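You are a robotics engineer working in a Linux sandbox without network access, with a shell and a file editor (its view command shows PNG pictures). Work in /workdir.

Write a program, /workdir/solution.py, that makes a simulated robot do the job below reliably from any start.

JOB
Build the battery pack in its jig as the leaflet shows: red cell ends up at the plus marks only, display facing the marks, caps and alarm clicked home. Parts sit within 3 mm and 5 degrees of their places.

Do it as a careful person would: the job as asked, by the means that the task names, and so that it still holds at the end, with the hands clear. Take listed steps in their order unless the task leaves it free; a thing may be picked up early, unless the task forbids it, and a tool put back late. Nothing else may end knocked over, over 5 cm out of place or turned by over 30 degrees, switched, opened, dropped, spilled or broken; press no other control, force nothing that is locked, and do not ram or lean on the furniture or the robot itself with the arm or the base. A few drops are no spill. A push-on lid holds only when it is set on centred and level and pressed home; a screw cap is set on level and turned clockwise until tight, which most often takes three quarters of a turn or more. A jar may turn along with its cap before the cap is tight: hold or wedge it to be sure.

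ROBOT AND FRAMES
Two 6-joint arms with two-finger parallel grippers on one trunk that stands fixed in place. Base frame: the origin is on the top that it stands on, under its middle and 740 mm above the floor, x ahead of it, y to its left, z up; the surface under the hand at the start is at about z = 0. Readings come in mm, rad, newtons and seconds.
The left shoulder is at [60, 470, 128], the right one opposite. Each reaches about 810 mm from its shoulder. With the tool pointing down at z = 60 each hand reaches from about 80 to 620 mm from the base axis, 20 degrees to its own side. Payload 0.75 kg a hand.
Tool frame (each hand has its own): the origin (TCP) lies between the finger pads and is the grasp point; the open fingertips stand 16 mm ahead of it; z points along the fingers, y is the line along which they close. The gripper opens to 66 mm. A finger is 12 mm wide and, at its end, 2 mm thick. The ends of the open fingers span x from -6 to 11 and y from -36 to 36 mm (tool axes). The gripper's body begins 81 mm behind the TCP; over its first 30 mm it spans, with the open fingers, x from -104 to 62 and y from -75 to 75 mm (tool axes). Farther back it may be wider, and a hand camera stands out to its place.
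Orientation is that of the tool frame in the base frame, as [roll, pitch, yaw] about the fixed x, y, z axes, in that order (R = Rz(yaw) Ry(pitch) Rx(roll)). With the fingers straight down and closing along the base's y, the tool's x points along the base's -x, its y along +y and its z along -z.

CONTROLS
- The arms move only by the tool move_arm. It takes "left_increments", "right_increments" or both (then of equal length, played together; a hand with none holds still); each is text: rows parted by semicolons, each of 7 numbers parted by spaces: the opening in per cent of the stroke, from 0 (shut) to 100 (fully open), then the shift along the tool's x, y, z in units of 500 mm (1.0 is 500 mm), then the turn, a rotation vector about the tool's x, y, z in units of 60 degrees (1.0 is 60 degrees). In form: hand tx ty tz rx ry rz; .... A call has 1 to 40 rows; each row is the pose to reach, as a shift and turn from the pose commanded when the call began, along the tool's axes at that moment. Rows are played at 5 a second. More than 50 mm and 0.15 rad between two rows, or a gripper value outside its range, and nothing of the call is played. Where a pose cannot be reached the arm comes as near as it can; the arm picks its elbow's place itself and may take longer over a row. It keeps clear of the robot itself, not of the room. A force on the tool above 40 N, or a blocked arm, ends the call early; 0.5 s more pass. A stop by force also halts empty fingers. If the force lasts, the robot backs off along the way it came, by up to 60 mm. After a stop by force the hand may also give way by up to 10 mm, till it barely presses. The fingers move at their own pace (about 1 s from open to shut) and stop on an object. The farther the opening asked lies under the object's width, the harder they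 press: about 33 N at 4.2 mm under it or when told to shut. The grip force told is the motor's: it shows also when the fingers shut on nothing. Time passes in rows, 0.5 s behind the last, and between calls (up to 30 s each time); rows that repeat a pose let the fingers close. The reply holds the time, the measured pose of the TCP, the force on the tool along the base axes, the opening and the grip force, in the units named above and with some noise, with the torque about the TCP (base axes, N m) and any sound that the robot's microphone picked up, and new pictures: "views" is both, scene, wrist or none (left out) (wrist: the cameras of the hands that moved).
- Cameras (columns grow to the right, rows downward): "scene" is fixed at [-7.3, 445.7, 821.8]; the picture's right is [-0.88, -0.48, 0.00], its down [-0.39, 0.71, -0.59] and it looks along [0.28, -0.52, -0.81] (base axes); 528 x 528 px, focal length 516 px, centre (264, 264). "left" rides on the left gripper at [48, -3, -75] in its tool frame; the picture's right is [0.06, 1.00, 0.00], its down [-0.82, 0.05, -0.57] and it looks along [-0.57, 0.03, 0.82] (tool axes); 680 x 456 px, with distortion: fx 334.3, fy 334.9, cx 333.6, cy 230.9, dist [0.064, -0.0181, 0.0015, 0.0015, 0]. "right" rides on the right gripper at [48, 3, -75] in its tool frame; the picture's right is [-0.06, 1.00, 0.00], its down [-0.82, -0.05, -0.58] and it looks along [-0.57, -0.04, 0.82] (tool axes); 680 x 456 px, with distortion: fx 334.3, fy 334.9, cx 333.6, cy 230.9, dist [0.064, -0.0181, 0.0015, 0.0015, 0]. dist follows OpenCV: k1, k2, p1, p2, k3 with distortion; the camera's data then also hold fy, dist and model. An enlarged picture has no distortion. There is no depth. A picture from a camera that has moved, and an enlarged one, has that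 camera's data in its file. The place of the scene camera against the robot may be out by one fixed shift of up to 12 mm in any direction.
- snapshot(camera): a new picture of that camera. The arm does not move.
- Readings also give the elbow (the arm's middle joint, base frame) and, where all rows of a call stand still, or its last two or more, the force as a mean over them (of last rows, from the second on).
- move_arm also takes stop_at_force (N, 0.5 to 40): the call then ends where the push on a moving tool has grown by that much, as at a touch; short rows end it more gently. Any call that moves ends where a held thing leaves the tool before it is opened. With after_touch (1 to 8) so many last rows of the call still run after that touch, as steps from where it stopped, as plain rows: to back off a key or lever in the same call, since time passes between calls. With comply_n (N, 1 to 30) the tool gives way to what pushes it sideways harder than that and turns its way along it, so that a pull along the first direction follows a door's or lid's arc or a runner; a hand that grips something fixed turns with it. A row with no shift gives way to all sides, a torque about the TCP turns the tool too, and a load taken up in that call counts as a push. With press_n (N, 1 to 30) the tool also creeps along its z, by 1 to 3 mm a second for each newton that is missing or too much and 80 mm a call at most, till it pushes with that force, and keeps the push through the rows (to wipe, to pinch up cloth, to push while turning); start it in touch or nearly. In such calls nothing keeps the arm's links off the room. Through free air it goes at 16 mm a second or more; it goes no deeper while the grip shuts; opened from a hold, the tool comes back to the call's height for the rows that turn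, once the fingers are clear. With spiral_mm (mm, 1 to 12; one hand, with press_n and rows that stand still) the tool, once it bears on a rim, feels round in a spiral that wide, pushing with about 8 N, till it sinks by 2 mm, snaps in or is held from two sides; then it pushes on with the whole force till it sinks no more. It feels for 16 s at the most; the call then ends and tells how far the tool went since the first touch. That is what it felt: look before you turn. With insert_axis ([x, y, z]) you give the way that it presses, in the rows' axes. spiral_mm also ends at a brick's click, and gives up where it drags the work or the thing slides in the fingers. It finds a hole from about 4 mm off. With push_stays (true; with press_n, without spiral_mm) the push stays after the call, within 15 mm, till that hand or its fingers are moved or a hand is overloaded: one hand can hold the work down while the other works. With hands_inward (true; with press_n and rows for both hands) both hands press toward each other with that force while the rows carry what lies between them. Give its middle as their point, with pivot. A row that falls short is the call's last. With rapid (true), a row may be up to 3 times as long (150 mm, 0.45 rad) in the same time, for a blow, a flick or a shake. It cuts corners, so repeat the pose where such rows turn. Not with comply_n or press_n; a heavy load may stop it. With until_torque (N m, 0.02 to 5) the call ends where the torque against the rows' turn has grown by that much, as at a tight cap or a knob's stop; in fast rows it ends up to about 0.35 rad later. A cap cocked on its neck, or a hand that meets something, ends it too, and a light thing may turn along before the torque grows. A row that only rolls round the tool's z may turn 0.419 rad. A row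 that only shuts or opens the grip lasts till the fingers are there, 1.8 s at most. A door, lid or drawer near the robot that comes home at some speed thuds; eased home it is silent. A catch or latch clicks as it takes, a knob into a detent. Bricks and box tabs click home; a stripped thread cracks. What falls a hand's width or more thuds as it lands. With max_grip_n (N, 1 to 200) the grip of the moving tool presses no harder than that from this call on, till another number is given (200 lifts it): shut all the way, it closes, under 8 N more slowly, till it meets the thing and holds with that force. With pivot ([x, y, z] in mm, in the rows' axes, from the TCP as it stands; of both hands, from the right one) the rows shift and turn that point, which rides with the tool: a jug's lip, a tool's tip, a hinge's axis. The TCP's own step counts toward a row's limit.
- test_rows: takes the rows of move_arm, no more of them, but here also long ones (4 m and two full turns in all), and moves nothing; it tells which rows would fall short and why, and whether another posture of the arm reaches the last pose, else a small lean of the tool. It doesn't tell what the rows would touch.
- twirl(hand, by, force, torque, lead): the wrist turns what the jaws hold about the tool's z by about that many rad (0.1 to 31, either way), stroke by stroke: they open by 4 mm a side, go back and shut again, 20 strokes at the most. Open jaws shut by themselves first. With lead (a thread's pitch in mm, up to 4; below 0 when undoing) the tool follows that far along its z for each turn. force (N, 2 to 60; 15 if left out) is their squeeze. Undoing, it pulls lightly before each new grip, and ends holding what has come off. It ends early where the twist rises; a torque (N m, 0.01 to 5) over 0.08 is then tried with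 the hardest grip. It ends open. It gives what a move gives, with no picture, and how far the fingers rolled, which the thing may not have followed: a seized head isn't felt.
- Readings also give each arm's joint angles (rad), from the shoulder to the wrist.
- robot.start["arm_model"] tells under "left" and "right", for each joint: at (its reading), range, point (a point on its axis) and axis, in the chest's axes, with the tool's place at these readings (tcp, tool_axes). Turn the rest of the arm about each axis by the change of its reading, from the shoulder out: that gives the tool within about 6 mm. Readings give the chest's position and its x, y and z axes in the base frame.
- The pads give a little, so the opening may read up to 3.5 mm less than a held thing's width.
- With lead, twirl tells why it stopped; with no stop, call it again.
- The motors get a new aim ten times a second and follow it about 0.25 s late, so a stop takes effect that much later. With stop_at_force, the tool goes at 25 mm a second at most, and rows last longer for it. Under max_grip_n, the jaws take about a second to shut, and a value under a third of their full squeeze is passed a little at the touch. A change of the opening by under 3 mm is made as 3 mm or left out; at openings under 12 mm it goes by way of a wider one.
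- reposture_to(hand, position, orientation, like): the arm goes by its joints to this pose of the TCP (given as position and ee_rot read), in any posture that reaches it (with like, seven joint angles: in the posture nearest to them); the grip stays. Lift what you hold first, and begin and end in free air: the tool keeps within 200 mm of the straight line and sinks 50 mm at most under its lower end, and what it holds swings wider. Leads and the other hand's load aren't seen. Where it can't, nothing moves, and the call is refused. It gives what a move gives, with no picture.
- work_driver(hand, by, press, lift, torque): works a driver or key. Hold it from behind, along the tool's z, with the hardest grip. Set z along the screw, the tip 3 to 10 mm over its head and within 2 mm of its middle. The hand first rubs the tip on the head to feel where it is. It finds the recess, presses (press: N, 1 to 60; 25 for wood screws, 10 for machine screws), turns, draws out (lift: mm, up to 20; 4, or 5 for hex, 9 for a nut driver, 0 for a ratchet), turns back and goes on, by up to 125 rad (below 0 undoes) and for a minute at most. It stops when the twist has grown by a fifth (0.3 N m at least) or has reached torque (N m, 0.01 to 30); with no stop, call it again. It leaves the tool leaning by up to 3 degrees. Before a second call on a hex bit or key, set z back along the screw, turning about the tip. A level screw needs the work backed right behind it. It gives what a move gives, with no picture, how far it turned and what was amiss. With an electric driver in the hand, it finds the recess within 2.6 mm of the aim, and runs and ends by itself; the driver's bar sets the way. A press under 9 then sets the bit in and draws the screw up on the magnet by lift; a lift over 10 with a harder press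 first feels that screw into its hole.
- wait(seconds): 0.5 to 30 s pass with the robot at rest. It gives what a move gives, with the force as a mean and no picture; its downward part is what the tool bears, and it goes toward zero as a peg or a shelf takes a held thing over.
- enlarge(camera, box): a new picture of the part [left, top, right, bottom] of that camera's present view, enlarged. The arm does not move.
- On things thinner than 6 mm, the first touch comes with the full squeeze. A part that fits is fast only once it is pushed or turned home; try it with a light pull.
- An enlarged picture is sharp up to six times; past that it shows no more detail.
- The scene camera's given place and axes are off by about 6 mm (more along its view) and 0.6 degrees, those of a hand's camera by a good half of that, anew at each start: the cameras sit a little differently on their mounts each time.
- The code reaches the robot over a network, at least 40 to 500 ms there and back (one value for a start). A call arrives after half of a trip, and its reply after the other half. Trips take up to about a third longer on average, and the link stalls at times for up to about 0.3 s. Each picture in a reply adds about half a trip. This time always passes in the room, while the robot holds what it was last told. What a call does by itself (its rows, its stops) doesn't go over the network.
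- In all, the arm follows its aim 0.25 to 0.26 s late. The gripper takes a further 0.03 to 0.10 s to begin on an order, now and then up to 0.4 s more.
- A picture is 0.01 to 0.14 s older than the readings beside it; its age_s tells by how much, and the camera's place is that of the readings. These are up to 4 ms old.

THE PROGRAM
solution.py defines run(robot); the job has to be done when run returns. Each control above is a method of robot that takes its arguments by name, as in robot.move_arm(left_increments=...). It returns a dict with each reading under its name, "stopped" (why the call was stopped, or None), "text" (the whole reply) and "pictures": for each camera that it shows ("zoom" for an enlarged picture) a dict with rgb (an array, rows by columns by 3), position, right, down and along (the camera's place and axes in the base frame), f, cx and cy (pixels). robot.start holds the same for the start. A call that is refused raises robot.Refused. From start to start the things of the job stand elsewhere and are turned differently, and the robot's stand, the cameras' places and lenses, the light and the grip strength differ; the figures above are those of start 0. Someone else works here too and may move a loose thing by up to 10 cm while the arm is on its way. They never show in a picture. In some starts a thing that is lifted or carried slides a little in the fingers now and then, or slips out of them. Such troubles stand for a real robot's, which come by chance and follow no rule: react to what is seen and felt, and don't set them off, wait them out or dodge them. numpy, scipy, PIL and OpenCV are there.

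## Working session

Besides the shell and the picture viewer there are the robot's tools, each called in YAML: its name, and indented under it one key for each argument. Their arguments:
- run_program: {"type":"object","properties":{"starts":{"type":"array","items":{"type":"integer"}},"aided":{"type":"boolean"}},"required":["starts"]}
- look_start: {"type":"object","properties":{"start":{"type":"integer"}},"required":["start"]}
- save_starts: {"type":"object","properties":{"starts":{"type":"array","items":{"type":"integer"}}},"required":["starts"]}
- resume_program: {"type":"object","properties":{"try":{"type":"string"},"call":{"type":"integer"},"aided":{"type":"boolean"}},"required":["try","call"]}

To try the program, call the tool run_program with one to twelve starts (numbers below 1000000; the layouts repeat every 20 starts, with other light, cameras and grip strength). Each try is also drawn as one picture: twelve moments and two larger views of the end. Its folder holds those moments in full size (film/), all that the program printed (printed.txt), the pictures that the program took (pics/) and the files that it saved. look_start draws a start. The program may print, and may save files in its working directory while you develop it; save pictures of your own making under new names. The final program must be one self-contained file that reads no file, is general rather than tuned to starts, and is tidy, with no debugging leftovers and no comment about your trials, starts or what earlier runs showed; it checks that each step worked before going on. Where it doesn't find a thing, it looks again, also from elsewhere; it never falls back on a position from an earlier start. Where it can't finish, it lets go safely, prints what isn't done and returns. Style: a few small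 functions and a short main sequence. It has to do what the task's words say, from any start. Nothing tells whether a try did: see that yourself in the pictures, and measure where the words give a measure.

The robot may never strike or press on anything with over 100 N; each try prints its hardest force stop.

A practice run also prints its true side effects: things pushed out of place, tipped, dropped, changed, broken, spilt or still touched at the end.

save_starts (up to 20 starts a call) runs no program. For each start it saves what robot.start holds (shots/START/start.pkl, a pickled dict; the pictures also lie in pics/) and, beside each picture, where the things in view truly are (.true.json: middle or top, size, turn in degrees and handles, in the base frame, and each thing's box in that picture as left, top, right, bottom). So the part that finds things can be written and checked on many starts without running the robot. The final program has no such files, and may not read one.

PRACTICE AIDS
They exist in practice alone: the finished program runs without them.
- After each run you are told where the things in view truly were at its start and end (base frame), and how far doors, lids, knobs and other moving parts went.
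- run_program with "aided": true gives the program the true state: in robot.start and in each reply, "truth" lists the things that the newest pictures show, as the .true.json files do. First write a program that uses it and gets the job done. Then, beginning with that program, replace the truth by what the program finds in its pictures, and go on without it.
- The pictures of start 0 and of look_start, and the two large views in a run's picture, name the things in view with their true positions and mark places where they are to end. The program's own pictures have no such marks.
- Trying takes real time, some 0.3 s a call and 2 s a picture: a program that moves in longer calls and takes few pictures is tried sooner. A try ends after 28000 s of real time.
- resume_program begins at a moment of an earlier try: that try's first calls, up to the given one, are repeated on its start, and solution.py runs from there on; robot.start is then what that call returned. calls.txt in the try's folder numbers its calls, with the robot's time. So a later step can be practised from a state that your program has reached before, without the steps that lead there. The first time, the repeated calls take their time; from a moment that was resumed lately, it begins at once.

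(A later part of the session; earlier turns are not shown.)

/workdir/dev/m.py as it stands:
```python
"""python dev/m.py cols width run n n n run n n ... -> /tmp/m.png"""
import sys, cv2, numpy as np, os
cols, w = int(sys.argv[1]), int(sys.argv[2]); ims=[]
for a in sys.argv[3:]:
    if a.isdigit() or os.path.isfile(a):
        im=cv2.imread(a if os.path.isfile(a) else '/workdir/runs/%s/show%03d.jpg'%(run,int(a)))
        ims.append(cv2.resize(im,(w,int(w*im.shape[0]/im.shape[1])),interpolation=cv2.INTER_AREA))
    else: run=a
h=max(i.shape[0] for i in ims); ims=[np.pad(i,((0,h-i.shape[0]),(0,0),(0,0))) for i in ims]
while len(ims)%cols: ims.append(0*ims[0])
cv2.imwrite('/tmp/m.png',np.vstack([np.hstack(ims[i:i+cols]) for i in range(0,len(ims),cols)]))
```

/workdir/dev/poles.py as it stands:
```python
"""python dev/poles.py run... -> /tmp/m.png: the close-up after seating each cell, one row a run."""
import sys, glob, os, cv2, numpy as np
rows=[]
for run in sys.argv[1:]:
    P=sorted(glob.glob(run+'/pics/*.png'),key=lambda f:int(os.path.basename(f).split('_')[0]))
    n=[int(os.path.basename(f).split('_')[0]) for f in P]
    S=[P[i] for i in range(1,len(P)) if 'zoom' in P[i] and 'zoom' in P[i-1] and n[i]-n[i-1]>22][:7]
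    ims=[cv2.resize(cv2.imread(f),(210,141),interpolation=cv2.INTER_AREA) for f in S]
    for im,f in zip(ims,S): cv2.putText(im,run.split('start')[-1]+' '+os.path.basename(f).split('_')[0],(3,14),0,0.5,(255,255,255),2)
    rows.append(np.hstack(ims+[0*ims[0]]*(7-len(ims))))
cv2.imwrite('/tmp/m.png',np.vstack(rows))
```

run_program:
  starts: [304,320,323,325,327,331,332,335,336,337,339]
  aided: true

```text
start 304: the program ran to its end; ended at 2291 s after 1493 calls; force stops 0; side effects: none; picture: runs/026_start304/film.png
truly, at the start (base frame, mm): battery cell middle [302.0, 286.0, 10.0], turned 0.0 degrees; battery cell middle [265.0, 117.0, 44.0], turned -65.0 degrees; battery cell middle [427.0, 152.0, 44.0], turned -140.0 degrees; battery cell middle [265.0, 162.0, 44.0], turned -15.0 degrees; battery cell middle [405.0, 67.0, 44.0], turned -178.0 degrees; battery cell middle [325.0, 207.0, 44.0], turned 35.0 degrees; cell spacer middle [136.0, -144.0, 8.0], turned -122.0 degrees; contact board middle [392.0, -61.0, 25.0], turned -63.0 degrees; lock cap middle [244.0, -82.0, 16.0], turned -3.0 degrees; lock cap middle [252.0, -151.0, 16.0], turned 99.0 degrees; socket cap middle [137.0, -298.0, 7.0], turned 70.0 degrees; voltage alarm middle [285.0, -215.0, 25.0], turned -90.0 degrees; cell case middle [282.0, -25.0, 52.0], turned -90.0 degrees; green project board middle [327.0, -25.0, 12.0], turned -90.0 degrees; blue club t-shirt middle [342.0, 428.0, 39.0], its own corners (two of the hem, then the upper outer ends) [[347.0, 509.0, 6.0], [364.0, 433.0, 5.0], [243.0, 412.0, 5.0], [415.0, 489.0, 7.0]], the middle of its top edge [289.0, 336.0, 6.0], 17% lying open; shirt tub middle [332.0, 438.0, 43.0], turned 180.0 degrees
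truly, at the end (base frame, mm): battery cell middle [283.0, 38.0, 48.0], turned 130.0 degrees; battery cell middle [283.0, 13.0, 48.0], turned -116.0 degrees; battery cell middle [283.0, -12.0, 48.0], turned 169.0 degrees; battery cell middle [283.0, -37.0, 48.0], turned -3.0 degrees; battery cell middle [283.0, -61.0, 48.0], turned 101.0 degrees; battery cell middle [283.0, -87.0, 48.0], turned 97.0 degrees; cell spacer middle [283.0, -24.0, 75.0], turned -90.0 degrees; contact board middle [283.0, -24.0, 92.0], turned -90.0 degrees; lock cap middle [283.0, -108.0, 94.0], turned 107.0 degrees; lock cap middle [283.0, 59.0, 94.0], turned 109.0 degrees; socket cap middle [283.0, 16.0, 102.0], turned 90.0 degrees; voltage alarm middle [283.0, -56.0, 102.0], turned -90.0 degrees; blue club t-shirt middle [342.0, 428.0, 39.0], its own corners (two of the hem, then the upper outer ends) [[347.0, 509.0, 6.0], [364.0, 433.0, 5.0], [243.0, 412.0, 5.0], [415.0, 489.0, 7.0]], the middle of its top edge [289.0, 336.0, 6.0], 17% lying open; shirt tub middle [332.0, 438.0, 43.0], turned 180.0 degrees; landing pad middle [308.0, -463.0, 24.0], its own corners [[316.0, -469.0, 1.0], [233.0, -375.0, 10.0], [296.0, -412.0, 90.0], [411.0, -577.0, 1.0]], 19% lying open; cell case middle [283.0, -24.0, 52.0], turned -90.0 degrees
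Trying again: the fingers missed the contact board.
The pack is built.

start 320: the program ran to its end; ended at 2098 s after 1201 calls; force stops 0; side effects: none; picture: runs/026_start320/film.png
truly, at the start (base frame, mm): battery cell middle [265.0, 207.0, 44.0], turned -90.0 degrees; battery cell middle [265.0, 117.0, 44.0], turned -65.0 degrees; battery cell middle [397.0, 176.0, 44.0], turned 27.0 degrees; battery cell middle [265.0, 162.0, 44.0], turned -15.0 degrees; battery cell middle [379.0, 113.0, 44.0], turned 44.0 degrees; battery cell middle [325.0, 207.0, 44.0], turned 35.0 degrees; cell spacer middle [165.0, 83.0, 8.0], turned 80.0 degrees; contact board middle [423.0, -137.0, 27.0], turned -90.0 degrees; lock cap middle [201.0, -141.0, 16.0], turned 89.0 degrees; lock cap middle [210.0, -204.0, 16.0], turned 16.0 degrees; socket cap middle [258.0, -297.0, 16.0], turned 159.0 degrees; voltage alarm middle [285.0, -215.0, 25.0], turned -90.0 degrees; cell case middle [282.0, -25.0, 52.0], turned -90.0 degrees; green project board middle [327.0, -25.0, 12.0], turned -90.0 degrees; blue club t-shirt middle [342.0, 426.0, 39.0], its own corners (two of the hem, then the upper outer ends) [[346.0, 507.0, 6.0], [365.0, 431.0, 5.0], [243.0, 410.0, 5.0], [415.0, 487.0, 7.0]], the middle of its top edge [289.0, 334.0, 6.0], 17% lying open; battery pack leaflet middle [599.0, 1.0, 133.0], turned -98.0 degrees
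truly, at the end (base frame, mm): battery cell middle [283.0, 13.0, 48.0], turned 106.0 degrees; battery cell middle [283.0, -37.0, 48.0], turned 12.0 degrees; battery cell middle [283.0, -12.0, 48.0], turned 134.0 degrees; battery cell middle [283.0, -87.0, 48.0], turned -160.0 degrees; cell spacer middle [283.0, -25.0, 75.0], turned 90.0 degrees; contact board middle [283.0, -24.0, 92.0], turned -90.0 degrees; lock cap middle [283.0, 59.0, 94.0], turned 115.0 degrees; socket cap middle [283.0, 16.0, 102.0], turned 90.0 degrees; voltage alarm middle [283.0, -56.0, 102.0], turned -90.0 degrees; blue club t-shirt middle [342.0, 426.0, 39.0], its own corners (two of the hem, then the upper outer ends) [[346.0, 507.0, 6.0], [365.0, 431.0, 5.0], [243.0, 410.0, 5.0], [415.0, 487.0, 7.0]], the middle of its top edge [289.0, 334.0, 6.0], 17% lying open; shirt tub middle [332.0, 435.0, 43.0], turned -180.0 degrees; landing pad middle [308.0, -463.0, 24.0], its own corners [[316.0, -469.0, 1.0], [233.0, -375.0, 10.0], [296.0, -412.0, 90.0], [411.0, -577.0, 1.0]], 19% lying open; cell case middle [283.0, -24.0, 52.0], turned -90.0 degrees; green project board middle [327.0, -25.0, 12.0], turned -90.0 degrees
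The pack is built.

start 323: the program ran to its end; ended at 1694 s after 1143 calls; force stops 0; side effects: none; picture: runs/026_start323/film.png
truly, at the start (base frame, mm): battery cell middle [252.0, 245.0, 44.0], turned -25.0 degrees; battery cell middle [265.0, 117.0, 44.0], turned -65.0 degrees; battery cell middle [325.0, 162.0, 44.0], turned -40.0 degrees; battery cell middle [265.0, 162.0, 44.0], turned -15.0 degrees; battery cell middle [371.0, 71.0, 44.0], turned -175.0 degrees; battery cell middle [325.0, 207.0, 44.0], turned 35.0 degrees; cell spacer middle [347.0, -228.0, 21.0], turned 102.0 degrees; contact board middle [380.0, -43.0, 24.0], turned 50.0 degrees; lock cap middle [204.0, -172.0, 16.0], turned 28.0 degrees; lock cap middle [81.0, -166.0, 7.0], turned -24.0 degrees; socket cap middle [222.0, -233.0, 16.0], turned -122.0 degrees; voltage alarm middle [310.0, -197.0, 16.0], turned -78.0 degrees; cell case middle [282.0, -25.0, 52.0], turned -90.0 degrees; green project board middle [327.0, -25.0, 12.0], turned -90.0 degrees; battery pack leaflet middle [593.0, -38.0, 133.0], turned -84.0 degrees; blue club t-shirt middle [342.0, 426.0, 39.0], its own corners (two of the hem, then the upper outer ends) [[347.0, 507.0, 6.0], [365.0, 431.0, 5.0], [244.0, 410.0, 5.0], [415.0, 487.0, 7.0]], the middle of its top edge [289.0, 334.0, 6.0], 17% lying open
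truly, at the end (base frame, mm): battery cell middle [283.0, -12.0, 48.0], turned 66.0 degrees; battery cell middle [283.0, -87.0, 48.0], turned 172.0 degrees; battery cell middle [283.0, 38.0, 48.0], turned -170.0 degrees; battery cell middle [283.0, 13.0, 48.0], turned -7.0 degrees; battery cell middle [283.0, -62.0, 48.0], turned -130.0 degrees; battery cell middle [283.0, -37.0, 48.0], turned 43.0 degrees; cell spacer middle [283.0, -24.0, 75.0], turned -90.0 degrees; contact board middle [283.0, -24.0, 92.0], turned -90.0 degrees; lock cap middle [283.0, 59.0, 94.0], turned 127.0 degrees; lock cap middle [283.0, -108.0, 94.0], turned 53.0 degrees; socket cap middle [283.0, 16.0, 102.0], turned 89.0 degrees; voltage alarm middle [283.0, -56.0, 102.0], turned -90.0 degrees; blue club t-shirt middle [342.0, 426.0, 39.0], its own corners (two of the hem, then the upper outer ends) [[347.0, 507.0, 6.0], [365.0, 431.0, 5.0], [244.0, 410.0, 5.0], [415.0, 487.0, 7.0]], the middle of its top edge [289.0, 334.0, 6.0], 17% lying open; shirt tub middle [332.0, 435.0, 43.0], turned 180.0 degrees; landing pad middle [307.0, -463.0, 24.0], its own corners [[316.0, -469.0, 1.0], [233.0, -375.0, 10.0], [296.0, -412.0, 90.0], [411.0, -577.0, 1.0]], 19% lying open; cell case middle [283.0, -24.0, 52.0], turned -90.0 degrees
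The pack is built.

start 325: the program ran to its end; ended at 2201 s after 1631 calls; force stops 0; side effects: none; picture: runs/026_start325/film.png
truly, at the start (base frame, mm): battery cell middle [212.0, 244.0, 44.0], turned -1.0 degrees; battery cell middle [265.0, 167.0, 44.0], turned -65.0 degrees; battery cell middle [366.0, 187.0, 44.0], turned -95.0 degrees; battery cell middle [265.0, 212.0, 44.0], turned -15.0 degrees; battery cell middle [321.0, 100.0, 44.0], turned -179.0 degrees; battery cell middle [325.0, 257.0, 44.0], turned 35.0 degrees; cell spacer middle [364.0, -230.0, 17.0], turned -171.0 degrees; contact board middle [423.0, -87.0, 27.0], turned -90.0 degrees; lock cap middle [228.0, -22.0, 16.0], turned 31.0 degrees; lock cap middle [108.0, -66.0, 7.0], turned -47.0 degrees; socket cap middle [97.0, -155.0, 7.0], turned 53.0 degrees; voltage alarm middle [256.0, -93.0, 16.0], turned -15.0 degrees; cell case middle [282.0, 25.0, 52.0], turned -90.0 degrees; green project board middle [327.0, 25.0, 12.0], turned -90.0 degrees; battery pack leaflet middle [580.0, 28.0, 133.0], turned -92.0 degrees; blue club t-shirt middle [342.0, 476.0, 39.0], its own corners (two of the hem, then the upper outer ends) [[346.0, 557.0, 6.0], [365.0, 481.0, 5.0], [243.0, 460.0, 5.0], [415.0, 537.0, 7.0]], the middle of its top edge [289.0, 384.0, 6.0], 17% lying open
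truly, at the end (base frame, mm): battery cell middle [283.0, -12.0, 48.0], turned -17.0 degrees; battery cell middle [283.0, 13.0, 48.0], turned -76.0 degrees; battery cell middle [283.0, 38.0, 48.0], turned -47.0 degrees; battery cell middle [283.0, -37.0, 48.0], turned -15.0 degrees; battery cell middle [283.0, 88.0, 48.0], turned 67.0 degrees; battery cell middle [283.0, 63.0, 48.0], turned -115.0 degrees; cell spacer middle [283.0, 25.0, 75.0], turned 90.0 degrees; contact board middle [283.0, 25.0, 92.0], turned -90.0 degrees; lock cap middle [283.0, 109.0, 94.0], turned -65.0 degrees; lock cap middle [283.0, -58.0, 94.0], turned -116.0 degrees; socket cap middle [283.0, 65.0, 102.0], turned 90.0 degrees; voltage alarm middle [283.0, -7.0, 102.0], turned -90.0 degrees; landing pad middle [308.0, -413.0, 24.0], its own corners [[316.0, -419.0, 1.0], [233.0, -325.0, 10.0], [296.0, -362.0, 90.0], [411.0, -527.0, 1.0]], 19% lying open; blue club t-shirt middle [342.0, 476.0, 39.0], its own corners (two of the hem, then the upper outer ends) [[346.0, 557.0, 6.0], [365.0, 481.0, 5.0], [243.0, 460.0, 5.0], [415.0, 537.0, 7.0]], the middle of its top edge [289.0, 384.0, 6.0], 17% lying open; shirt tub middle [332.0, 485.0, 43.0], turned -180.0 degrees; cell case middle [283.0, 25.0, 52.0], turned -90.0 degrees
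Trying again: the lock cap is not where it was.
The pack is built.

start 327: the program ran to its end; ended at 2491 s after 1484 calls; force stops 0; side effects: none; picture: runs/026_start327/film.png
truly, at the start (base frame, mm): battery cell middle [80.0, 246.0, 35.0], turned -116.0 degrees; battery cell middle [265.0, 117.0, 44.0], turned -65.0 degrees; battery cell middle [325.0, 162.0, 44.0], turned -40.0 degrees; battery cell middle [265.0, 162.0, 44.0], turned -15.0 degrees; battery cell middle [312.0, 91.0, 44.0], turned 16.0 degrees; battery cell middle [325.0, 207.0, 44.0], turned 35.0 degrees; cell spacer middle [384.0, 110.0, 17.0], turned -97.0 degrees; contact board middle [423.0, -137.0, 27.0], turned -90.0 degrees; lock cap middle [65.0, -196.0, 7.0], turned -137.0 degrees; socket cap middle [257.0, -246.0, 16.0], turned -70.0 degrees; voltage alarm middle [274.0, -181.0, 16.0], turned 26.0 degrees; cell case middle [282.0, -25.0, 52.0], turned -90.0 degrees; green project board middle [327.0, -25.0, 12.0], turned -90.0 degrees; battery pack leaflet middle [576.0, -7.0, 133.0], turned -89.0 degrees; blue club t-shirt middle [342.0, 426.0, 39.0], its own corners (two of the hem, then the upper outer ends) [[346.0, 507.0, 6.0], [365.0, 431.0, 5.0], [243.0, 410.0, 5.0], [415.0, 487.0, 7.0]], the middle of its top edge [289.0, 334.0, 6.0], 17% lying open; shirt tub middle [332.0, 435.0, 43.0], turned -180.0 degrees
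truly, at the end (base frame, mm): battery cell middle [282.0, 37.0, 48.0], turned 122.0 degrees; battery cell middle [282.0, -37.0, 48.0], turned -68.0 degrees; battery cell middle [282.0, -13.0, 48.0], turned 15.0 degrees; battery cell middle [282.0, 12.0, 48.0], turned -162.0 degrees; battery cell middle [282.0, -62.0, 48.0], turned 97.0 degrees; battery cell middle [283.0, -88.0, 48.0], turned 55.0 degrees; cell spacer middle [282.0, -25.0, 75.0], turned -90.0 degrees; contact board middle [282.0, -25.0, 92.0], turned -90.0 degrees; lock cap middle [282.0, -108.0, 94.0], turned 29.0 degrees; lock cap middle [282.0, 59.0, 94.0], turned -62.0 degrees; socket cap middle [282.0, 15.0, 102.0], turned 90.0 degrees; voltage alarm middle [282.0, -57.0, 102.0], turned -90.0 degrees; blue club t-shirt middle [342.0, 426.0, 39.0], its own corners (two of the hem, then the upper outer ends) [[346.0, 507.0, 6.0], [365.0, 431.0, 5.0], [243.0, 410.0, 5.0], [415.0, 487.0, 7.0]], the middle of its top edge [289.0, 334.0, 6.0], 17% lying open; shirt tub middle [332.0, 435.0, 43.0], turned -180.0 degrees; landing pad middle [308.0, -463.0, 24.0], its own corners [[316.0, -469.0, 1.0], [233.0, -375.0, 10.0], [296.0, -412.0, 90.0], [411.0, -577.0, 1.0]], 19% lying open; cell case middle [282.0, -25.0, 52.0], turned -90.0 degrees
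Trying again: the left arm was stopped (stopped in row 2 (left hand): the held thing left the tool; the commanded pose is now the measured one).
Trying again: the lock cap is not where it was.
The pack is built.

start 331: the program ran to its end; ended at 1439 s after 1114 calls; force stops 0; side effects: none; picture: runs/026_start331/film.png
truly, at the start (base frame, mm): battery cell middle [209.0, 206.0, 44.0], turned 18.0 degrees; battery cell middle [265.0, 117.0, 44.0], turned -65.0 degrees; battery cell middle [386.0, 182.0, 44.0], turned 101.0 degrees; battery cell middle [265.0, 162.0, 44.0], turned -15.0 degrees; battery cell middle [393.0, 89.0, 44.0], turned 117.0 degrees; battery cell middle [325.0, 207.0, 44.0], turned 35.0 degrees; cell spacer middle [158.0, -106.0, 13.0], turned -62.0 degrees; contact board middle [423.0, -137.0, 27.0], turned -90.0 degrees; lock cap middle [290.0, -175.0, 16.0], turned 13.0 degrees; lock cap middle [255.0, -210.0, 16.0], turned -30.0 degrees; socket cap middle [160.0, -259.0, 7.0], turned 38.0 degrees; voltage alarm middle [313.0, -233.0, 16.0], turned 79.0 degrees; cell case middle [282.0, -25.0, 52.0], turned -90.0 degrees; green project board middle [327.0, -25.0, 12.0], turned -90.0 degrees; battery pack leaflet middle [594.0, -13.0, 133.0], turned -86.0 degrees; blue club t-shirt middle [342.0, 426.0, 39.0], its own corners (two of the hem, then the upper outer ends) [[347.0, 507.0, 6.0], [365.0, 431.0, 5.0], [244.0, 410.0, 5.0], [415.0, 487.0, 7.0]], the middle of its top edge [289.0, 334.0, 6.0], 17% lying open
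truly, at the end (base frame, mm): battery cell middle [283.0, -63.0, 48.0], turned 51.0 degrees; battery cell middle [283.0, -38.0, 48.0], turned -122.0 degrees; battery cell middle [283.0, 37.0, 48.0], turned 48.0 degrees; battery cell middle [283.0, -88.0, 48.0], turned 7.0 degrees; battery cell middle [283.0, -13.0, 48.0], turned 10.0 degrees; battery cell middle [283.0, 12.0, 48.0], turned -12.0 degrees; cell spacer middle [283.0, -25.0, 75.0], turned 90.0 degrees; contact board middle [283.0, -25.0, 92.0], turned -90.0 degrees; lock cap middle [283.0, 58.0, 94.0], turned -27.0 degrees; lock cap middle [283.0, -109.0, 94.0], turned 26.0 degrees; socket cap middle [283.0, 15.0, 102.0], turned 90.0 degrees; voltage alarm middle [283.0, -57.0, 102.0], turned -90.0 degrees; blue club t-shirt middle [342.0, 426.0, 39.0], its own corners (two of the hem, then the upper outer ends) [[347.0, 507.0, 6.0], [365.0, 431.0, 5.0], [244.0, 410.0, 5.0], [415.0, 487.0, 7.0]], the middle of its top edge [289.0, 334.0, 6.0], 17% lying open; landing pad middle [307.0, -463.0, 24.0], its own corners [[316.0, -469.0, 1.0], [233.0, -375.0, 10.0], [296.0, -412.0, 90.0], [411.0, -577.0, 1.0]], 19% lying open; shirt tub middle [332.0, 435.0, 43.0], turned 180.0 degrees; cell case middle [283.0, -25.0, 52.0], turned -90.0 degrees
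The pack is built.

start 332: the program ran to its end; ended at 1679 s after 1075 calls; force stops 0; side effects: none; picture: runs/026_start332/film.png
truly, at the start (base frame, mm): battery cell middle [154.0, 154.0, 35.0], turned 153.0 degrees; battery cell middle [265.0, 67.0, 44.0], turned -65.0 degrees; battery cell middle [393.0, 99.0, 44.0], turned -73.0 degrees; battery cell middle [265.0, 112.0, 44.0], turned -15.0 degrees; battery cell middle [394.0, 60.0, 44.0], turned 97.0 degrees; battery cell middle [325.0, 157.0, 44.0], turned 35.0 degrees; cell spacer middle [363.0, -187.0, 26.0], turned -90.0 degrees; contact board middle [301.0, -367.0, 14.0], turned 171.0 degrees; lock cap middle [209.0, -152.0, 16.0], turned -19.0 degrees; lock cap middle [163.0, -216.0, 7.0], turned -14.0 degrees; socket cap middle [113.0, -210.0, 7.0], turned -73.0 degrees; voltage alarm middle [315.0, -199.0, 16.0], turned 3.0 degrees; cell case middle [282.0, -75.0, 52.0], turned -90.0 degrees; green project board middle [327.0, -75.0, 12.0], turned -90.0 degrees; blue club t-shirt middle [342.0, 376.0, 39.0], its own corners (two of the hem, then the upper outer ends) [[347.0, 457.0, 6.0], [365.0, 381.0, 5.0], [244.0, 360.0, 5.0], [415.0, 437.0, 7.0]], the middle of its top edge [289.0, 284.0, 6.0], 17% lying open; battery pack leaflet middle [595.0, -103.0, 133.0], turned -95.0 degrees
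truly, at the end (base frame, mm): battery cell middle [283.0, -61.0, 48.0], turned 106.0 degrees; battery cell middle [283.0, -136.0, 48.0], turned 111.0 degrees; battery cell middle [283.0, -11.0, 48.0], turned -58.0 degrees; battery cell middle [283.0, -87.0, 48.0], turned -85.0 degrees; battery cell middle [282.0, -112.0, 48.0], turned -39.0 degrees; battery cell middle [283.0, -36.0, 48.0], turned 88.0 degrees; cell spacer middle [283.0, -74.0, 75.0], turned -90.0 degrees; contact board middle [283.0, -74.0, 92.0], turned -90.0 degrees; lock cap middle [283.0, -158.0, 94.0], turned 66.0 degrees; lock cap middle [283.0, 9.0, 94.0], turned 115.0 degrees; socket cap middle [283.0, -34.0, 102.0], turned 89.0 degrees; voltage alarm middle [283.0, -106.0, 102.0], turned -90.0 degrees; blue club t-shirt middle [342.0, 376.0, 39.0], its own corners (two of the hem, then the upper outer ends) [[347.0, 457.0, 6.0], [365.0, 381.0, 5.0], [244.0, 360.0, 5.0], [415.0, 437.0, 7.0]], the middle of its top edge [289.0, 284.0, 6.0], 17% lying open; shirt tub middle [332.0, 385.0, 43.0], turned 180.0 degrees; landing pad middle [307.0, -513.0, 24.0], its own corners [[316.0, -519.0, 1.0], [233.0, -425.0, 10.0], [296.0, -462.0, 90.0], [411.0, -627.0, 1.0]], 19% lying open; cell case middle [283.0, -74.0, 52.0], turned -90.0 degrees
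The pack is built.

start 335: the program ran to its end; ended at 2218 s after 1508 calls; force stops 0; side effects: none; picture: runs/026_start335/film.png
truly, at the start (base frame, mm): battery cell middle [206.0, 236.0, 44.0], turned 81.0 degrees; battery cell middle [265.0, 117.0, 44.0], turned -65.0 degrees; battery cell middle [383.0, 181.0, 44.0], turned 63.0 degrees; battery cell middle [265.0, 162.0, 44.0], turned -15.0 degrees; battery cell middle [374.0, 125.0, 44.0], turned 103.0 degrees; battery cell middle [325.0, 207.0, 44.0], turned 35.0 degrees; cell spacer middle [142.0, 69.0, 13.0], turned -54.0 degrees; contact board middle [423.0, -137.0, 27.0], turned -90.0 degrees; lock cap middle [216.0, -124.0, 16.0], turned 83.0 degrees; lock cap middle [91.0, -174.0, 7.0], turned 16.0 degrees; socket cap middle [139.0, -206.0, 7.0], turned -58.0 degrees; voltage alarm middle [307.0, -217.0, 17.0], turned 68.0 degrees; cell case middle [282.0, -25.0, 52.0], turned -90.0 degrees; green project board middle [327.0, -25.0, 12.0], turned -90.0 degrees; blue club t-shirt middle [342.0, 426.0, 39.0], its own corners (two of the hem, then the upper outer ends) [[347.0, 507.0, 6.0], [365.0, 431.0, 5.0], [244.0, 410.0, 5.0], [415.0, 487.0, 7.0]], the middle of its top edge [289.0, 334.0, 6.0], 17% lying open; shirt tub middle [332.0, 435.0, 43.0], turned 180.0 degrees
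truly, at the end (base frame, mm): battery cell middle [283.0, -62.0, 48.0], turned 18.0 degrees; battery cell middle [283.0, 13.0, 48.0], turned -93.0 degrees; battery cell middle [283.0, -12.0, 48.0], turned 112.0 degrees; battery cell middle [283.0, -87.0, 48.0], turned -8.0 degrees; battery cell middle [283.0, 39.0, 48.0], turned -168.0 degrees; battery cell middle [283.0, -37.0, 48.0], turned 45.0 degrees; cell spacer middle [283.0, -24.0, 75.0], turned -90.0 degrees; contact board middle [283.0, -24.0, 92.0], turned -90.0 degrees; lock cap middle [283.0, -108.0, 94.0], turned 169.0 degrees; lock cap middle [283.0, 59.0, 94.0], turned 101.0 degrees; socket cap middle [283.0, 16.0, 102.0], turned 90.0 degrees; voltage alarm middle [283.0, -56.0, 102.0], turned -90.0 degrees; blue club t-shirt middle [342.0, 426.0, 39.0], its own corners (two of the hem, then the upper outer ends) [[347.0, 507.0, 6.0], [365.0, 431.0, 5.0], [244.0, 410.0, 5.0], [415.0, 487.0, 7.0]], the middle of its top edge [289.0, 334.0, 6.0], 17% lying open; landing pad middle [307.0, -463.0, 24.0], its own corners [[316.0, -469.0, 1.0], [233.0, -375.0, 10.0], [296.0, -412.0, 90.0], [411.0, -577.0, 1.0]], 19% lying open; shirt tub middle [332.0, 435.0, 43.0], turned 180.0 degrees; cell case middle [283.0, -24.0, 52.0], turned -90.0 degrees
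The pack is built.

start 336: the program ran to its end; ended at 3182 s after 1759 calls; force stops 0; side effects: none; picture: runs/026_start336/film.png
truly, at the start (base frame, mm): battery cell middle [302.0, 335.0, 10.0], turned 0.0 degrees; battery cell middle [265.0, 167.0, 44.0], turned -65.0 degrees; battery cell middle [373.0, 185.0, 44.0], turned 13.0 degrees; battery cell middle [265.0, 212.0, 44.0], turned -15.0 degrees; battery cell middle [412.0, 150.0, 44.0], turned 167.0 degrees; battery cell middle [325.0, 257.0, 44.0], turned 35.0 degrees; cell spacer middle [368.0, -23.0, 25.0], turned 98.0 degrees; contact board middle [423.0, -87.0, 27.0], turned -90.0 degrees; lock cap middle [238.0, -52.0, 16.0], turned 146.0 degrees; lock cap middle [183.0, -69.0, 7.0], turned -141.0 degrees; socket cap middle [248.0, -229.0, 16.0], turned 86.0 degrees; voltage alarm middle [308.0, -147.0, 16.0], turned -58.0 degrees; cell case middle [282.0, 25.0, 52.0], turned -90.0 degrees; green project board middle [327.0, 25.0, 12.0], turned -90.0 degrees; blue club t-shirt middle [342.0, 478.0, 39.0], its own corners (two of the hem, then the upper outer ends) [[347.0, 559.0, 6.0], [365.0, 483.0, 5.0], [243.0, 462.0, 5.0], [415.0, 539.0, 7.0]], the middle of its top edge [289.0, 386.0, 6.0], 17% lying open; shirt tub middle [332.0, 488.0, 43.0], turned 180.0 degrees
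truly, at the end (base frame, mm): battery cell middle [283.0, 88.0, 48.0], turned 138.0 degrees; battery cell middle [283.0, 63.0, 48.0], turned 65.0 degrees; battery cell middle [283.0, -12.0, 48.0], turned 23.0 degrees; battery cell middle [283.0, 13.0, 48.0], turned 137.0 degrees; battery cell middle [283.0, 38.0, 48.0], turned 62.0 degrees; battery cell middle [283.0, -37.0, 48.0], turned -55.0 degrees; cell spacer middle [283.0, 25.0, 75.0], turned 90.0 degrees; contact board middle [283.0, 25.0, 92.0], turned -90.0 degrees; lock cap middle [283.0, 109.0, 94.0], turned 53.0 degrees; lock cap middle [283.0, -58.0, 94.0], turned -41.0 degrees; socket cap middle [283.0, 65.0, 102.0], turned 90.0 degrees; voltage alarm middle [283.0, -7.0, 102.0], turned -91.0 degrees; landing pad middle [307.0, -413.0, 24.0], its own corners [[316.0, -419.0, 1.0], [233.0, -325.0, 10.0], [296.0, -362.0, 90.0], [411.0, -527.0, 1.0]], 19% lying open; blue club t-shirt middle [342.0, 478.0, 39.0], its own corners (two of the hem, then the upper outer ends) [[347.0, 559.0, 6.0], [365.0, 483.0, 5.0], [243.0, 462.0, 5.0], [415.0, 539.0, 7.0]], the middle of its top edge [289.0, 386.0, 6.0], 17% lying open; shirt tub middle [332.0, 488.0, 43.0], turned 180.0 degrees; cell case middle [283.0, 25.0, 52.0], turned -90.0 degrees
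The pack is built.

start 337: the program ran to its end; ended at 2204 s after 1384 calls; force stops 0; side effects: none; picture: runs/026_start337/film.png
truly, at the start (base frame, mm): battery cell middle [226.0, 208.0, 44.0], turned 140.0 degrees; battery cell middle [265.0, 117.0, 44.0], turned -65.0 degrees; battery cell middle [325.0, 162.0, 44.0], turned -40.0 degrees; battery cell middle [265.0, 162.0, 44.0], turned -15.0 degrees; battery cell middle [399.0, 100.0, 44.0], turned 14.0 degrees; battery cell middle [325.0, 207.0, 44.0], turned 35.0 degrees; cell spacer middle [363.0, -137.0, 26.0], turned -90.0 degrees; contact board middle [423.0, -137.0, 27.0], turned -90.0 degrees; lock cap middle [229.0, -109.0, 16.0], turned -76.0 degrees; lock cap middle [133.0, -125.0, 7.0], turned 2.0 degrees; socket cap middle [231.0, -296.0, 16.0], turned -143.0 degrees; voltage alarm middle [312.0, -235.0, 16.0], turned -71.0 degrees; cell case middle [282.0, -25.0, 52.0], turned -90.0 degrees; green project board middle [327.0, -25.0, 12.0], turned -90.0 degrees; battery pack leaflet middle [573.0, -44.0, 133.0], turned -88.0 degrees; blue club t-shirt middle [342.0, 426.0, 39.0], its own corners (two of the hem, then the upper outer ends) [[346.0, 507.0, 6.0], [365.0, 431.0, 5.0], [243.0, 410.0, 5.0], [415.0, 487.0, 7.0]], the middle of its top edge [289.0, 334.0, 6.0], 17% lying open
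truly, at the end (base frame, mm): battery cell middle [283.0, -36.0, 48.0], turned -60.0 degrees; battery cell middle [283.0, -61.0, 48.0], turned 69.0 degrees; battery cell middle [283.0, 38.0, 48.0], turned -168.0 degrees; battery cell middle [283.0, -86.0, 48.0], turned 68.0 degrees; cell spacer middle [283.0, -24.0, 75.0], turned -90.0 degrees; contact board middle [283.0, -24.0, 92.0], turned -90.0 degrees; lock cap middle [283.0, -107.0, 94.0], turned 5.0 degrees; lock cap middle [283.0, 60.0, 94.0], turned -65.0 degrees; socket cap middle [283.0, 16.0, 102.0], turned 90.0 degrees; voltage alarm middle [283.0, -56.0, 102.0], turned -90.0 degrees; blue club t-shirt middle [342.0, 426.0, 39.0], its own corners (two of the hem, then the upper outer ends) [[346.0, 507.0, 6.0], [365.0, 431.0, 5.0], [243.0, 410.0, 5.0], [415.0, 487.0, 7.0]], the middle of its top edge [289.0, 334.0, 6.0], 17% lying open; landing pad middle [308.0, -463.0, 24.0], its own corners [[316.0, -469.0, 1.0], [233.0, -375.0, 10.0], [296.0, -412.0, 90.0], [411.0, -577.0, 1.0]], 19% lying open; shirt tub middle [332.0, 435.0, 43.0], turned -180.0 degrees; cell case middle [283.0, -24.0, 52.0], turned -90.0 degrees
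Trying again: the left arm was stopped (stopped in row 1 (left hand): the held thing left the tool; the commanded pose is now the measured one).
The pack is built.

start 339: the program ran to its end; ended at 2823 s after 1556 calls; force stops 0; side effects: none; picture: runs/026_start339/film.png
truly, at the start (base frame, mm): battery cell middle [204.0, 280.0, 35.0], turned -91.0 degrees; battery cell middle [265.0, 117.0, 44.0], turned -65.0 degrees; battery cell middle [325.0, 162.0, 44.0], turned -40.0 degrees; battery cell middle [265.0, 162.0, 44.0], turned -15.0 degrees; battery cell middle [325.0, 117.0, 44.0], turned 10.0 degrees; battery cell middle [325.0, 207.0, 44.0], turned 35.0 degrees; cell spacer middle [205.0, -28.0, 17.0], turned -97.0 degrees; contact board middle [381.0, 68.0, 18.0], turned -99.0 degrees; lock cap middle [117.0, -144.0, 7.0], turned 34.0 degrees; lock cap middle [265.0, -229.0, 16.0], turned 13.0 degrees; socket cap middle [147.0, -283.0, 7.0], turned 22.0 degrees; voltage alarm middle [308.0, -228.0, 16.0], turned -106.0 degrees; cell case middle [282.0, -25.0, 52.0], turned -90.0 degrees; green project board middle [327.0, -25.0, 12.0], turned -90.0 degrees; battery pack leaflet middle [583.0, 1.0, 133.0], turned -88.0 degrees; blue club t-shirt middle [342.0, 426.0, 39.0], its own corners (two of the hem, then the upper outer ends) [[346.0, 507.0, 6.0], [365.0, 431.0, 5.0], [243.0, 410.0, 5.0], [415.0, 487.0, 7.0]], the middle of its top edge [289.0, 334.0, 6.0], 17% lying open
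truly, at the end (base frame, mm): cell spacer middle [283.0, -25.0, 75.0], turned -90.0 degrees; contact board middle [283.0, -25.0, 92.0], turned -90.0 degrees; lock cap middle [283.0, 59.0, 94.0], turned -98.0 degrees; lock cap middle [283.0, -108.0, 94.0], turned 72.0 degrees; socket cap middle [283.0, 15.0, 102.0], turned -90.0 degrees; voltage alarm middle [283.0, -57.0, 102.0], turned -89.0 degrees; blue club t-shirt middle [342.0, 426.0, 39.0], its own corners (two of the hem, then the upper outer ends) [[346.0, 507.0, 6.0], [365.0, 431.0, 5.0], [243.0, 410.0, 5.0], [415.0, 487.0, 7.0]], the middle of its top edge [289.0, 334.0, 6.0], 17% lying open; landing pad middle [308.0, -463.0, 24.0], its own corners [[316.0, -469.0, 1.0], [233.0, -375.0, 10.0], [296.0, -412.0, 90.0], [411.0, -577.0, 1.0]], 19% lying open; shirt tub middle [332.0, 435.0, 43.0], turned -180.0 degrees; cell case middle [283.0, -25.0, 52.0], turned -90.0 degrees
Trying again: the fingers missed the contact board.
Trying again: the socket cap is not where it was.
Trying again: the socket cap has slipped.
The pack is built.
```

```bash
cd /workdir && grep -c CUT runs/026*/debug.txt; grep -n CUT runs/026*/debug.txt | head -30; python dev/poles.py runs/026* 2>&1 | tail -15
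```

```text
runs/026_start304/debug.txt:0
runs/026_start320/debug.txt:0
runs/026_start323/debug.txt:0
runs/026_start325/debug.txt:0
runs/026_start327/debug.txt:0
runs/026_start331/debug.txt:0
runs/026_start332/debug.txt:0
runs/026_start335/debug.txt:0
runs/026_start336/debug.txt:0
runs/026_start337/debug.txt:0
runs/026_start339/debug.txt:0
```

```bash
cd /workdir && grep -n "DEBUG\|SHOW\|TRACE\|STEP(" src/*.py | cut -c1-220; for s in 304 339; do echo == $s; grep -v "^    step" runs/026_start$s/debug.txt | grep -n -i -B14 -A6 "missed" | cut -c1-220; done
```

```text
src/f_arm.py:135:            DEBUG('  CUT', part[-1] + self.sag - self.q) if cut else 0
src/f_arm.py:136:            TRACE(self)
src/f_arm.py:172:            STEP(self, here - goal, unstep(self.tool @ inv(tool))[3:], barred)
src/h_see.py:49:    DEBUG('  sight', arm.side, 'share %.2f' % share, unstep(inv(view.pose) @ bench.board @ inv(at) @ view.pose) if share else '', np.sqrt(np.diag(inv(info + inv(UNMODELLED)))) if share else '')
src/h_see.py:51:        direct = bench.board @ inv(at) @ view.pose  # DEBUG
src/h_see.py:53:        DEBUG('  kept off', apply(direct @ inv(arm.mount) - arm.tool, 40 * Z))
src/i_recognise.py:108:        DEBUG(kind.name, apply(at, kind.middle), 'total %.2f quality %.2f' % (total, total / (seen + 0.05)))
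src/i_recognise.py:174:    ranked = sorted((tried(way, len(views), True) for way in [*ways[:5], *ways[0] @ kind.flips]), key=lambda t: -t[1])  # DEBUG
src/i_recognise.py:175:    globals()['RANKED'] = ranked  # DEBUG
src/i_recognise.py:176:    return ranked[0]  # DEBUG
src/k_skills.py:16:    first = part.at  # DEBUG
src/k_skills.py:19:    DEBUG('  refit share %.2f' % share, unstep(inv(centre) @ part.at @ inv(first) @ centre), 'wide', wide, 'FLIPPED' * int(flipped))
src/k_skills.py:20:    SHOW([view], [(shape, part.at)], others, first=first, centre=centre, sigma=sigma)
src/k_skills.py:43:            SHOW(close, [(kind.shape, part.at)], bench.bodies(part))
src/k_skills.py:44:            DEBUG('  way up', part.middle, part.at[:3, 2], 'merit', np.array([m for _, m in RANKED]))
src/k_skills.py:58:    DEBUG('  looks %.2f %.2f' % (as_is, turned))
src/k_skills.py:82:    DEBUG('  gripped %.1f of %.1f' % (arm.width, move.width), unstep(inv(arm.tool) @ part.at @ move.on_part))
src/k_skills.py:127:    there = in_hand(bench, arm)  # DEBUG
src/k_skills.py:128:    DEBUG('  level', np.ptp(apply(part.at - seat, part.kind.shape.corners)[:, 2]), unstep(inv(seat) @ part.at))
src/k_skills.py:129:    return there and np.ptp(apply(part.at - seat, part.kind.shape.corners)[:, 2]) < 3  # DEBUG
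src/k_skills.py:145:    DEBUG('  left %.1f' % (part.middle - apply(seat, kind.middle))[2], arm.clicked)
src/k_skills.py:148:        DEBUG('  pressed, left %.1f' % (part.middle - apply(seat, kind.middle))[2], arm.clicked)
src/k_skills.py:160:        SHOW([arm.look()], [(kind.shape, arm.held.at)], [])
src/k_skills.py:176:    DEBUG('  pressed from above', apply(arm.tool, TIP * Z) - apply(tool, TIP * Z), clicked)
src/k_skills.py:184:    there = locate(bench, part, arm, [1, 1, 1.5, 1, 1, 1])  # DEBUG
src/k_skills.py:185:    DEBUG('  seated', part.middle, 'off', part.middle - middle)
src/k_skills.py:186:    return there and norm(part.middle - middle) < 4  # DEBUG
src/l_main.py:54:        DEBUG('MOVE', kind.name, part.middle, move.arm.side, 'cost %.1f' % move.cost, move.final, 't', max(a.reply['t'] for a in bench.arms), 'tilts %.0f %.0f' % (angle((move.start @ move.on_part)[:3, 2]
src/l_main.py:91:            DEBUG('TROUBLE', trouble)
== 304
189-  kept off [-0.2  -0.04 -0.03]
190-  refit share 0.35 [26.55  5.08 -4.54  5.57 -7.67  2.64] wide 4 
191-  [show 27]
192-MOVE contact board [408.74 -52.58  19.31] right cost 11.3 True t 1199.1 tilts 9 10 width 13.8 cpu 136
193-  sight right share 0.63 [-0.77 -1.49 -1.43 -0.13  0.32  0.02] [0.55 0.32 0.19 0.09 0.14 0.07]
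194-  kept off [-0.24 -0.05  0.07]
195-  refit share 0.34 [ 0.54  1.06 -0.64  2.49  3.64  0.64] wide 4 
196-  [show 28]
197-MOVE contact board [409.28 -51.52  18.67] right cost 12.5 True t 1225.4 tilts 12 10 width 13.8 cpu 137
198-  sight right share 0.57 [-5.08 -1.08 -2.06 -0.06  1.42  0.26] [0.44 0.34 0.16 0.09 0.11 0.06]
199-  kept off [-0.8  -0.23  0.01]
200-  refit share 0.36 [-1.07  0.29 -0.94  2.04  3.41  0.62] wide 4 
201-  [show 29]
202-  gripped 7.9 of 13.8 [ 1.2   1.18 -1.46 -0.26 -0.11 -0.02]
203:TROUBLE the fingers missed the contact board
204-  sight left share 0.69 [ 0.37 -0.97 -0.58 -0.07  0.01 -0.01] [0.52 0.54 0.34 0.11 0.08 0.06]
205-  kept off [-0.28  0.08  0.01]
206-  sight left share 0.69 [ 0.4   0.01 -0.18  0.22 -0.05 -0.08] [0.55 0.52 0.41 0.08 0.09 0.1 ]
207-  kept off [-0.07 -0.02  0.02]
208-  sight left share 0.65 [ 1.14  0.95  0.39  0.02 -0.3  -0.13] [0.54 0.58 0.38 0.12 0.09 0.06]
209-  kept off [-0.02 -0.21  0.01]
== 339
162-  [show 23]
163-  refit share 0.74 [ 0.29  0.14  0.08  1.04  0.31 -0.07] wide 1 
164-  [show 24]
165-  level 1.0786941945707618 [ 0.77 -0.54 22.16  0.15  1.2   0.24]
166-  left -0.9 False
167-  refit share 0.70 [ 0.05  1.34  0.19  0.11  0.97 -0.06] wide 1 
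168-  [show 25]
169-  seated [298.25 -16.02  74.7 ] off [0.05 1.34 0.19]
170-MOVE contact board [397.72  75.53  17.81] left cost 11.4 True t 1090.6 tilts 5 0 width 13.8 cpu 123
171-  sight left share 0.67 [-0.12 -0.87 -0.82 -0.04 -0.04  0.05] [0.43 0.35 0.19 0.07 0.11 0.06]
172-  kept off [ 0.01  0.02 -0.04]
173-  refit share 0.91 [-0.31 -0.24 -0.2  -1.32 -4.67 -0.36] wide 1 
174-  [show 26]
175-  gripped 6.6 of 13.8 [ 0.74 -0.09  0.9   0.14 -0.02 -0.08]
176:TROUBLE the fingers missed the contact board
177-  sight left share 0.74 [ 0.35 -1.05  0.04 -0.08 -0.04  0.09] [0.49 0.49 0.29 0.09 0.08 0.09]
178-  kept off [-0.01  0.03 -0.17]
179-  sight left share 0.72 [-1.23 -0.74 -0.86 -0.13  0.19  0.15] [0.6  0.53 0.42 0.09 0.1  0.09]
180-  kept off [-0.32 -0.    0.07]
181-  sight left share 0.66 [-1.02 -0.77 -0.93 -0.07 -0.01  0.1 ] [0.44 0.55 0.37 0.12 0.08 0.05]
182-  kept off [0.06 0.08 0.01]
```

```bash
cd /workdir && grep -n -A22 "show 26" runs/026_start339/debug.txt | cut -c1-200; grep -n "MOVE contact\|gripped .* of 13.8" runs/02[5-6]*/debug.txt | cut -c1-200; python dev/m.py 3 560 026_start339 26 27 28; cp /tmp/m.png /tmp/m1.png;  python dev/m.py 3 560 026_start304 27 28 29 30 31 32
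```

```text
693:  [show 26]
694-    step [-1.92 -0.79 23.89] [0.13 0.48 0.12] [ 12.4 -14.9  -2.6] 
695-    step [-1.12 -1.79 23.58] [-0.17  0.2   0.12] [  8.  -10.8  -1.2] 
696-    step [ 0.29 -0.88 20.96] [-0.4  -0.05  0.29] [ 7.7 -8.7  0.6] 
697-    step [ 0.08  0.42 17.14] [-0.33 -0.25  0.18] [ 3.3 -3.6 -0.9] 
698-    step [ 1.74 -0.99 17.04] [-0.67 -0.71  0.18] [ 3.6 -3.7  3.2] 
699-    step [ 0.38  0.54 10.81] [-0.78 -0.69  0.19] [ 3.1 -3.8  3.5] 
700-    step [0.91 0.26 9.31] [-0.69 -0.82  0.31] [ 2.5 -1.3  4.3] 
701-    step [-0.55  1.41  4.2 ] [-0.15 -0.29  0.32] [-5.2  5.9  1.9] 
702-    step [-0.58  1.42  3.29] [-0.13 -0.17  0.26] [-6.8  7.7 -0.1] 
703-    step [-0.7   0.19  1.  ] [ 0.11 -0.17  0.27] [-8.2  9.8  0.1] 
704-    step [-0.73 -0.21 -0.3 ] [ 0.14 -0.05  0.27] [-9.6 10.7  0.1] 
705-  gripped 6.6 of 13.8 [ 0.74 -0.09  0.9   0.14 -0.02 -0.08]
706-TROUBLE the fingers missed the contact board
707-    step [ -0.35   0.47 -44.29] [0.21 0.13 0.  ] [-0.6 -0.1 -5.1] 
708-    step [ -0.96   0.88 -42.48] [0.51 0.42 0.  ] [ 0.1  0.3 -6.2] 
709-    step [ -0.52   0.5  -39.76] [0.53 0.53 0.11] [ 2.7 -2.8 -6.9] 
710-    step [ -0.31   0.31 -35.85] [0.5  0.42 0.11] [ 3.8 -3.5 -6.7] 
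711-    step [ -0.23  -0.06 -31.13] [0.5  0.42 0.1 ] [ 1.3  0.4 -7.8] 
712-    step [  0.14  -0.23 -25.61] [0.5  0.42 0.09] [ 1.7 -2.  -7.3] 
713-    step [  0.57  -0.74 -17.29] [0.33 0.23 0.07] [ 2.5 -3.6 -6.7] 
714-    step [  0.06  -0.25 -10.48] [0.2  0.2  0.06] [ 2.8 -4.3 -6.5] 
715-    step [-0.17  0.01 -7.87] [0.33 0.23 0.06] [ 1.5 -2.2 -6.9] 
runs/025_start301/debug.txt:720:MOVE contact board [ 416.07 -146.13   25.62] right cost 4.6 True t 1069.5 tilts 3 0 width 28.0 cpu 99
runs/025_start302/debug.txt:681:MOVE contact board [191.05 -71.83  12.76] right cost 10.9 True t 1084.2 tilts 24 20 width 13.8 cpu 96
runs/025_start302/debug.txt:701:MOVE contact board [190.98 -72.98  10.3 ] right cost 11.3 True t 1111.6 tilts 25 20 width 13.8 cpu 97
runs/025_start302/debug.txt:737:  gripped 12.8 of 13.8 [-0.93 -0.11 -1.15  0.04  0.04  0.11]
runs/025_start304/debug.txt:996:MOVE contact board [380.08 -56.78  24.58] right cost 5.7 True t 1529.2 tilts 7 10 width 28.0 cpu 197
runs/025_start304/debug.txt:1010:MOVE contact board [382.03 -57.17  25.41] right cost 5.2 True t 1549.3 tilts 6 10 width 28.0 cpu 198
runs/025_start306/debug.txt:932:MOVE contact board [ 432.42 -139.27   26.1 ] right cost 4.5 True t 1532.1 tilts 2 0 width 28.0 cpu 162
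runs/025_start306/debug.txt:946:MOVE contact board [ 433.94 -140.02   26.82] right cost 4.0 True t 1557.5 tilts 0 0 width 28.0 cpu 163
runs/025_start308/debug.txt:750:MOVE contact board [ 412.24 -143.33   26.3 ] right cost 3.7 True t 1011.0 tilts 0 0 width 28.0 cpu 114
runs/025_start309/debug.txt:668:MOVE contact board [378.69 -12.91  22.  ] left cost 11.6 True t 900.9 tilts 13 10 width 13.8 cpu 94
runs/025_start309/debug.txt:696:  gripped 12.7 of 13.8 [-0.96  0.41  0.12 -0.08 -0.08 -0.18]
runs/025_start310/debug.txt:746:MOVE contact board [347.42 -82.81  26.17] left cost 12.7 True t 1063.2 tilts 25 20 width 13.8 cpu 99
runs/025_start310/debug.txt:772:  gripped 12.8 of 13.8 [ 1.4  -0.84 -0.87  0.02 -0.13 -0.05]
runs/025_start313/debug.txt:698:MOVE contact board [ 420.68 -141.42   26.85] right cost 4.7 True t 997.8 tilts 3 0 width 28.0 cpu 97
runs/025_start314/debug.txt:667:MOVE contact board [ 410.31 -136.41   25.88] right cost 4.2 True t 1026.6 tilts 2 0 width 28.0 cpu 94
runs/025_start318/debug.txt:694:MOVE contact board [ 415.88 -134.32   25.95] right cost 3.4 True t 1162.0 tilts 1 0 width 28.0 cpu 96
runs/026_start304/debug.txt:807:MOVE contact board [382.2  -57.66  23.85] right cost 10.5 True t 1178.7 tilts 5 0 width 28.0 cpu 135
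runs/026_start304/debug.txt:821:MOVE contact board [408.74 -52.58  19.31] right cost 11.3 True t 1199.1 tilts 9 10 width 13.8 cpu 136
runs/026_start304/debug.txt:844:MOVE contact board [409.28 -51.52  18.67] right cost 12.5 True t 1225.4 tilts 12 10 width 13.8 cpu 137
runs/026_start304/debug.txt:879:  gripped 7.9 of 13.8 [ 1.2   1.18 -1.46 -0.26 -0.11 -0.02]
runs/026_start304/debug.txt:934:MOVE contact board [372.25   9.37  18.65] left cost 8.3 True t 1456.3 tilts 3 0 width 13.8 cpu 168
runs/026_start304/debug.txt:963:  gripped 12.9 of 13.8 [-0.32 -0.07 -1.91  0.09  0.09 -0.22]
runs/026_start320/debug.txt:663:MOVE contact board [ 424.47 -167.82   26.25] right cost 4.7 True t 1134.3 tilts 2 0 width 28.0 cpu 116
runs/026_start323/debug.txt:695:MOVE contact board [383.28 -32.99  22.22] right cost 8.8 True t 994.7 tilts 7 0 width 13.8 cpu 101
runs/026_start323/debug.txt:719:  gripped 13.0 of 13.8 [ 0.26 -0.38  0.17  0.01 -0.28  0.04]
runs/026_start325/debug.txt:769:MOVE contact board [420.73 -81.4   26.29] right cost 9.0 True t 959.0 tilts 2 0 width 28.0 cpu 101
runs/026_start327/debug.txt:755:MOVE contact board [ 419.64 -145.46   26.83] right cost 4.0 True t 1248.0 tilts 2 0 width 28.0 cpu 146
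runs/026_start331/debug.txt:672:MOVE contact board [ 436.94 -123.1    26.77] right cost 4.6 True t 844.9 tilts 4 0 width 28.0 cpu 99
runs/026_start332/debug.txt:655:MOVE contact board [ 295.26 -354.22   12.85] right cost 106.4 True t 992.8 tilts 18 10 width 13.8 cpu 100
runs/026_start332/debug.txt:687:  gripped 12.7 of 13.8 [ 0.09  0.07 -0.74  0.26  0.01  0.29]
runs/026_start335/debug.txt:852:MOVE contact board [ 424.38 -131.34   27.37] right cost 4.0 True t 1170.4 tilts 1 0 width 28.0 cpu 104
runs/026_start336/debug.txt:823:MOVE contact board [419.11 -93.46  26.12] right cost 44.5 True t 1456.3 tilts 1 0 width 9.4 cpu 138
runs/026_start337/debug.txt:756:MOVE contact board [ 427.26 -135.33   26.07] right cost 4.5 True t 1225.0 tilts 2 0 width 28.0 cpu 170
runs/026_start339/debug.txt:679:MOVE contact board [397.72  75.53  17.81] left cost 11.4 True t 1090.6 tilts 5 0 width 13.8 cpu 123
runs/026_start339/debug.txt:705:  gripped 6.6 of 13.8 [ 0.74 -0.09  0.9   0.14 -0.02 -0.08]
runs/026_start339/debug.txt:759:MOVE contact board [396.36  76.75  18.78] left cost 7.3 True t 1299.1 tilts 3 0 width 13.8 cpu 152
runs/026_start339/debug.txt:786:  gripped 12.9 of 13.8 [ 0.69 -0.13  0.35  0.3   0.17 -0.12]
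```

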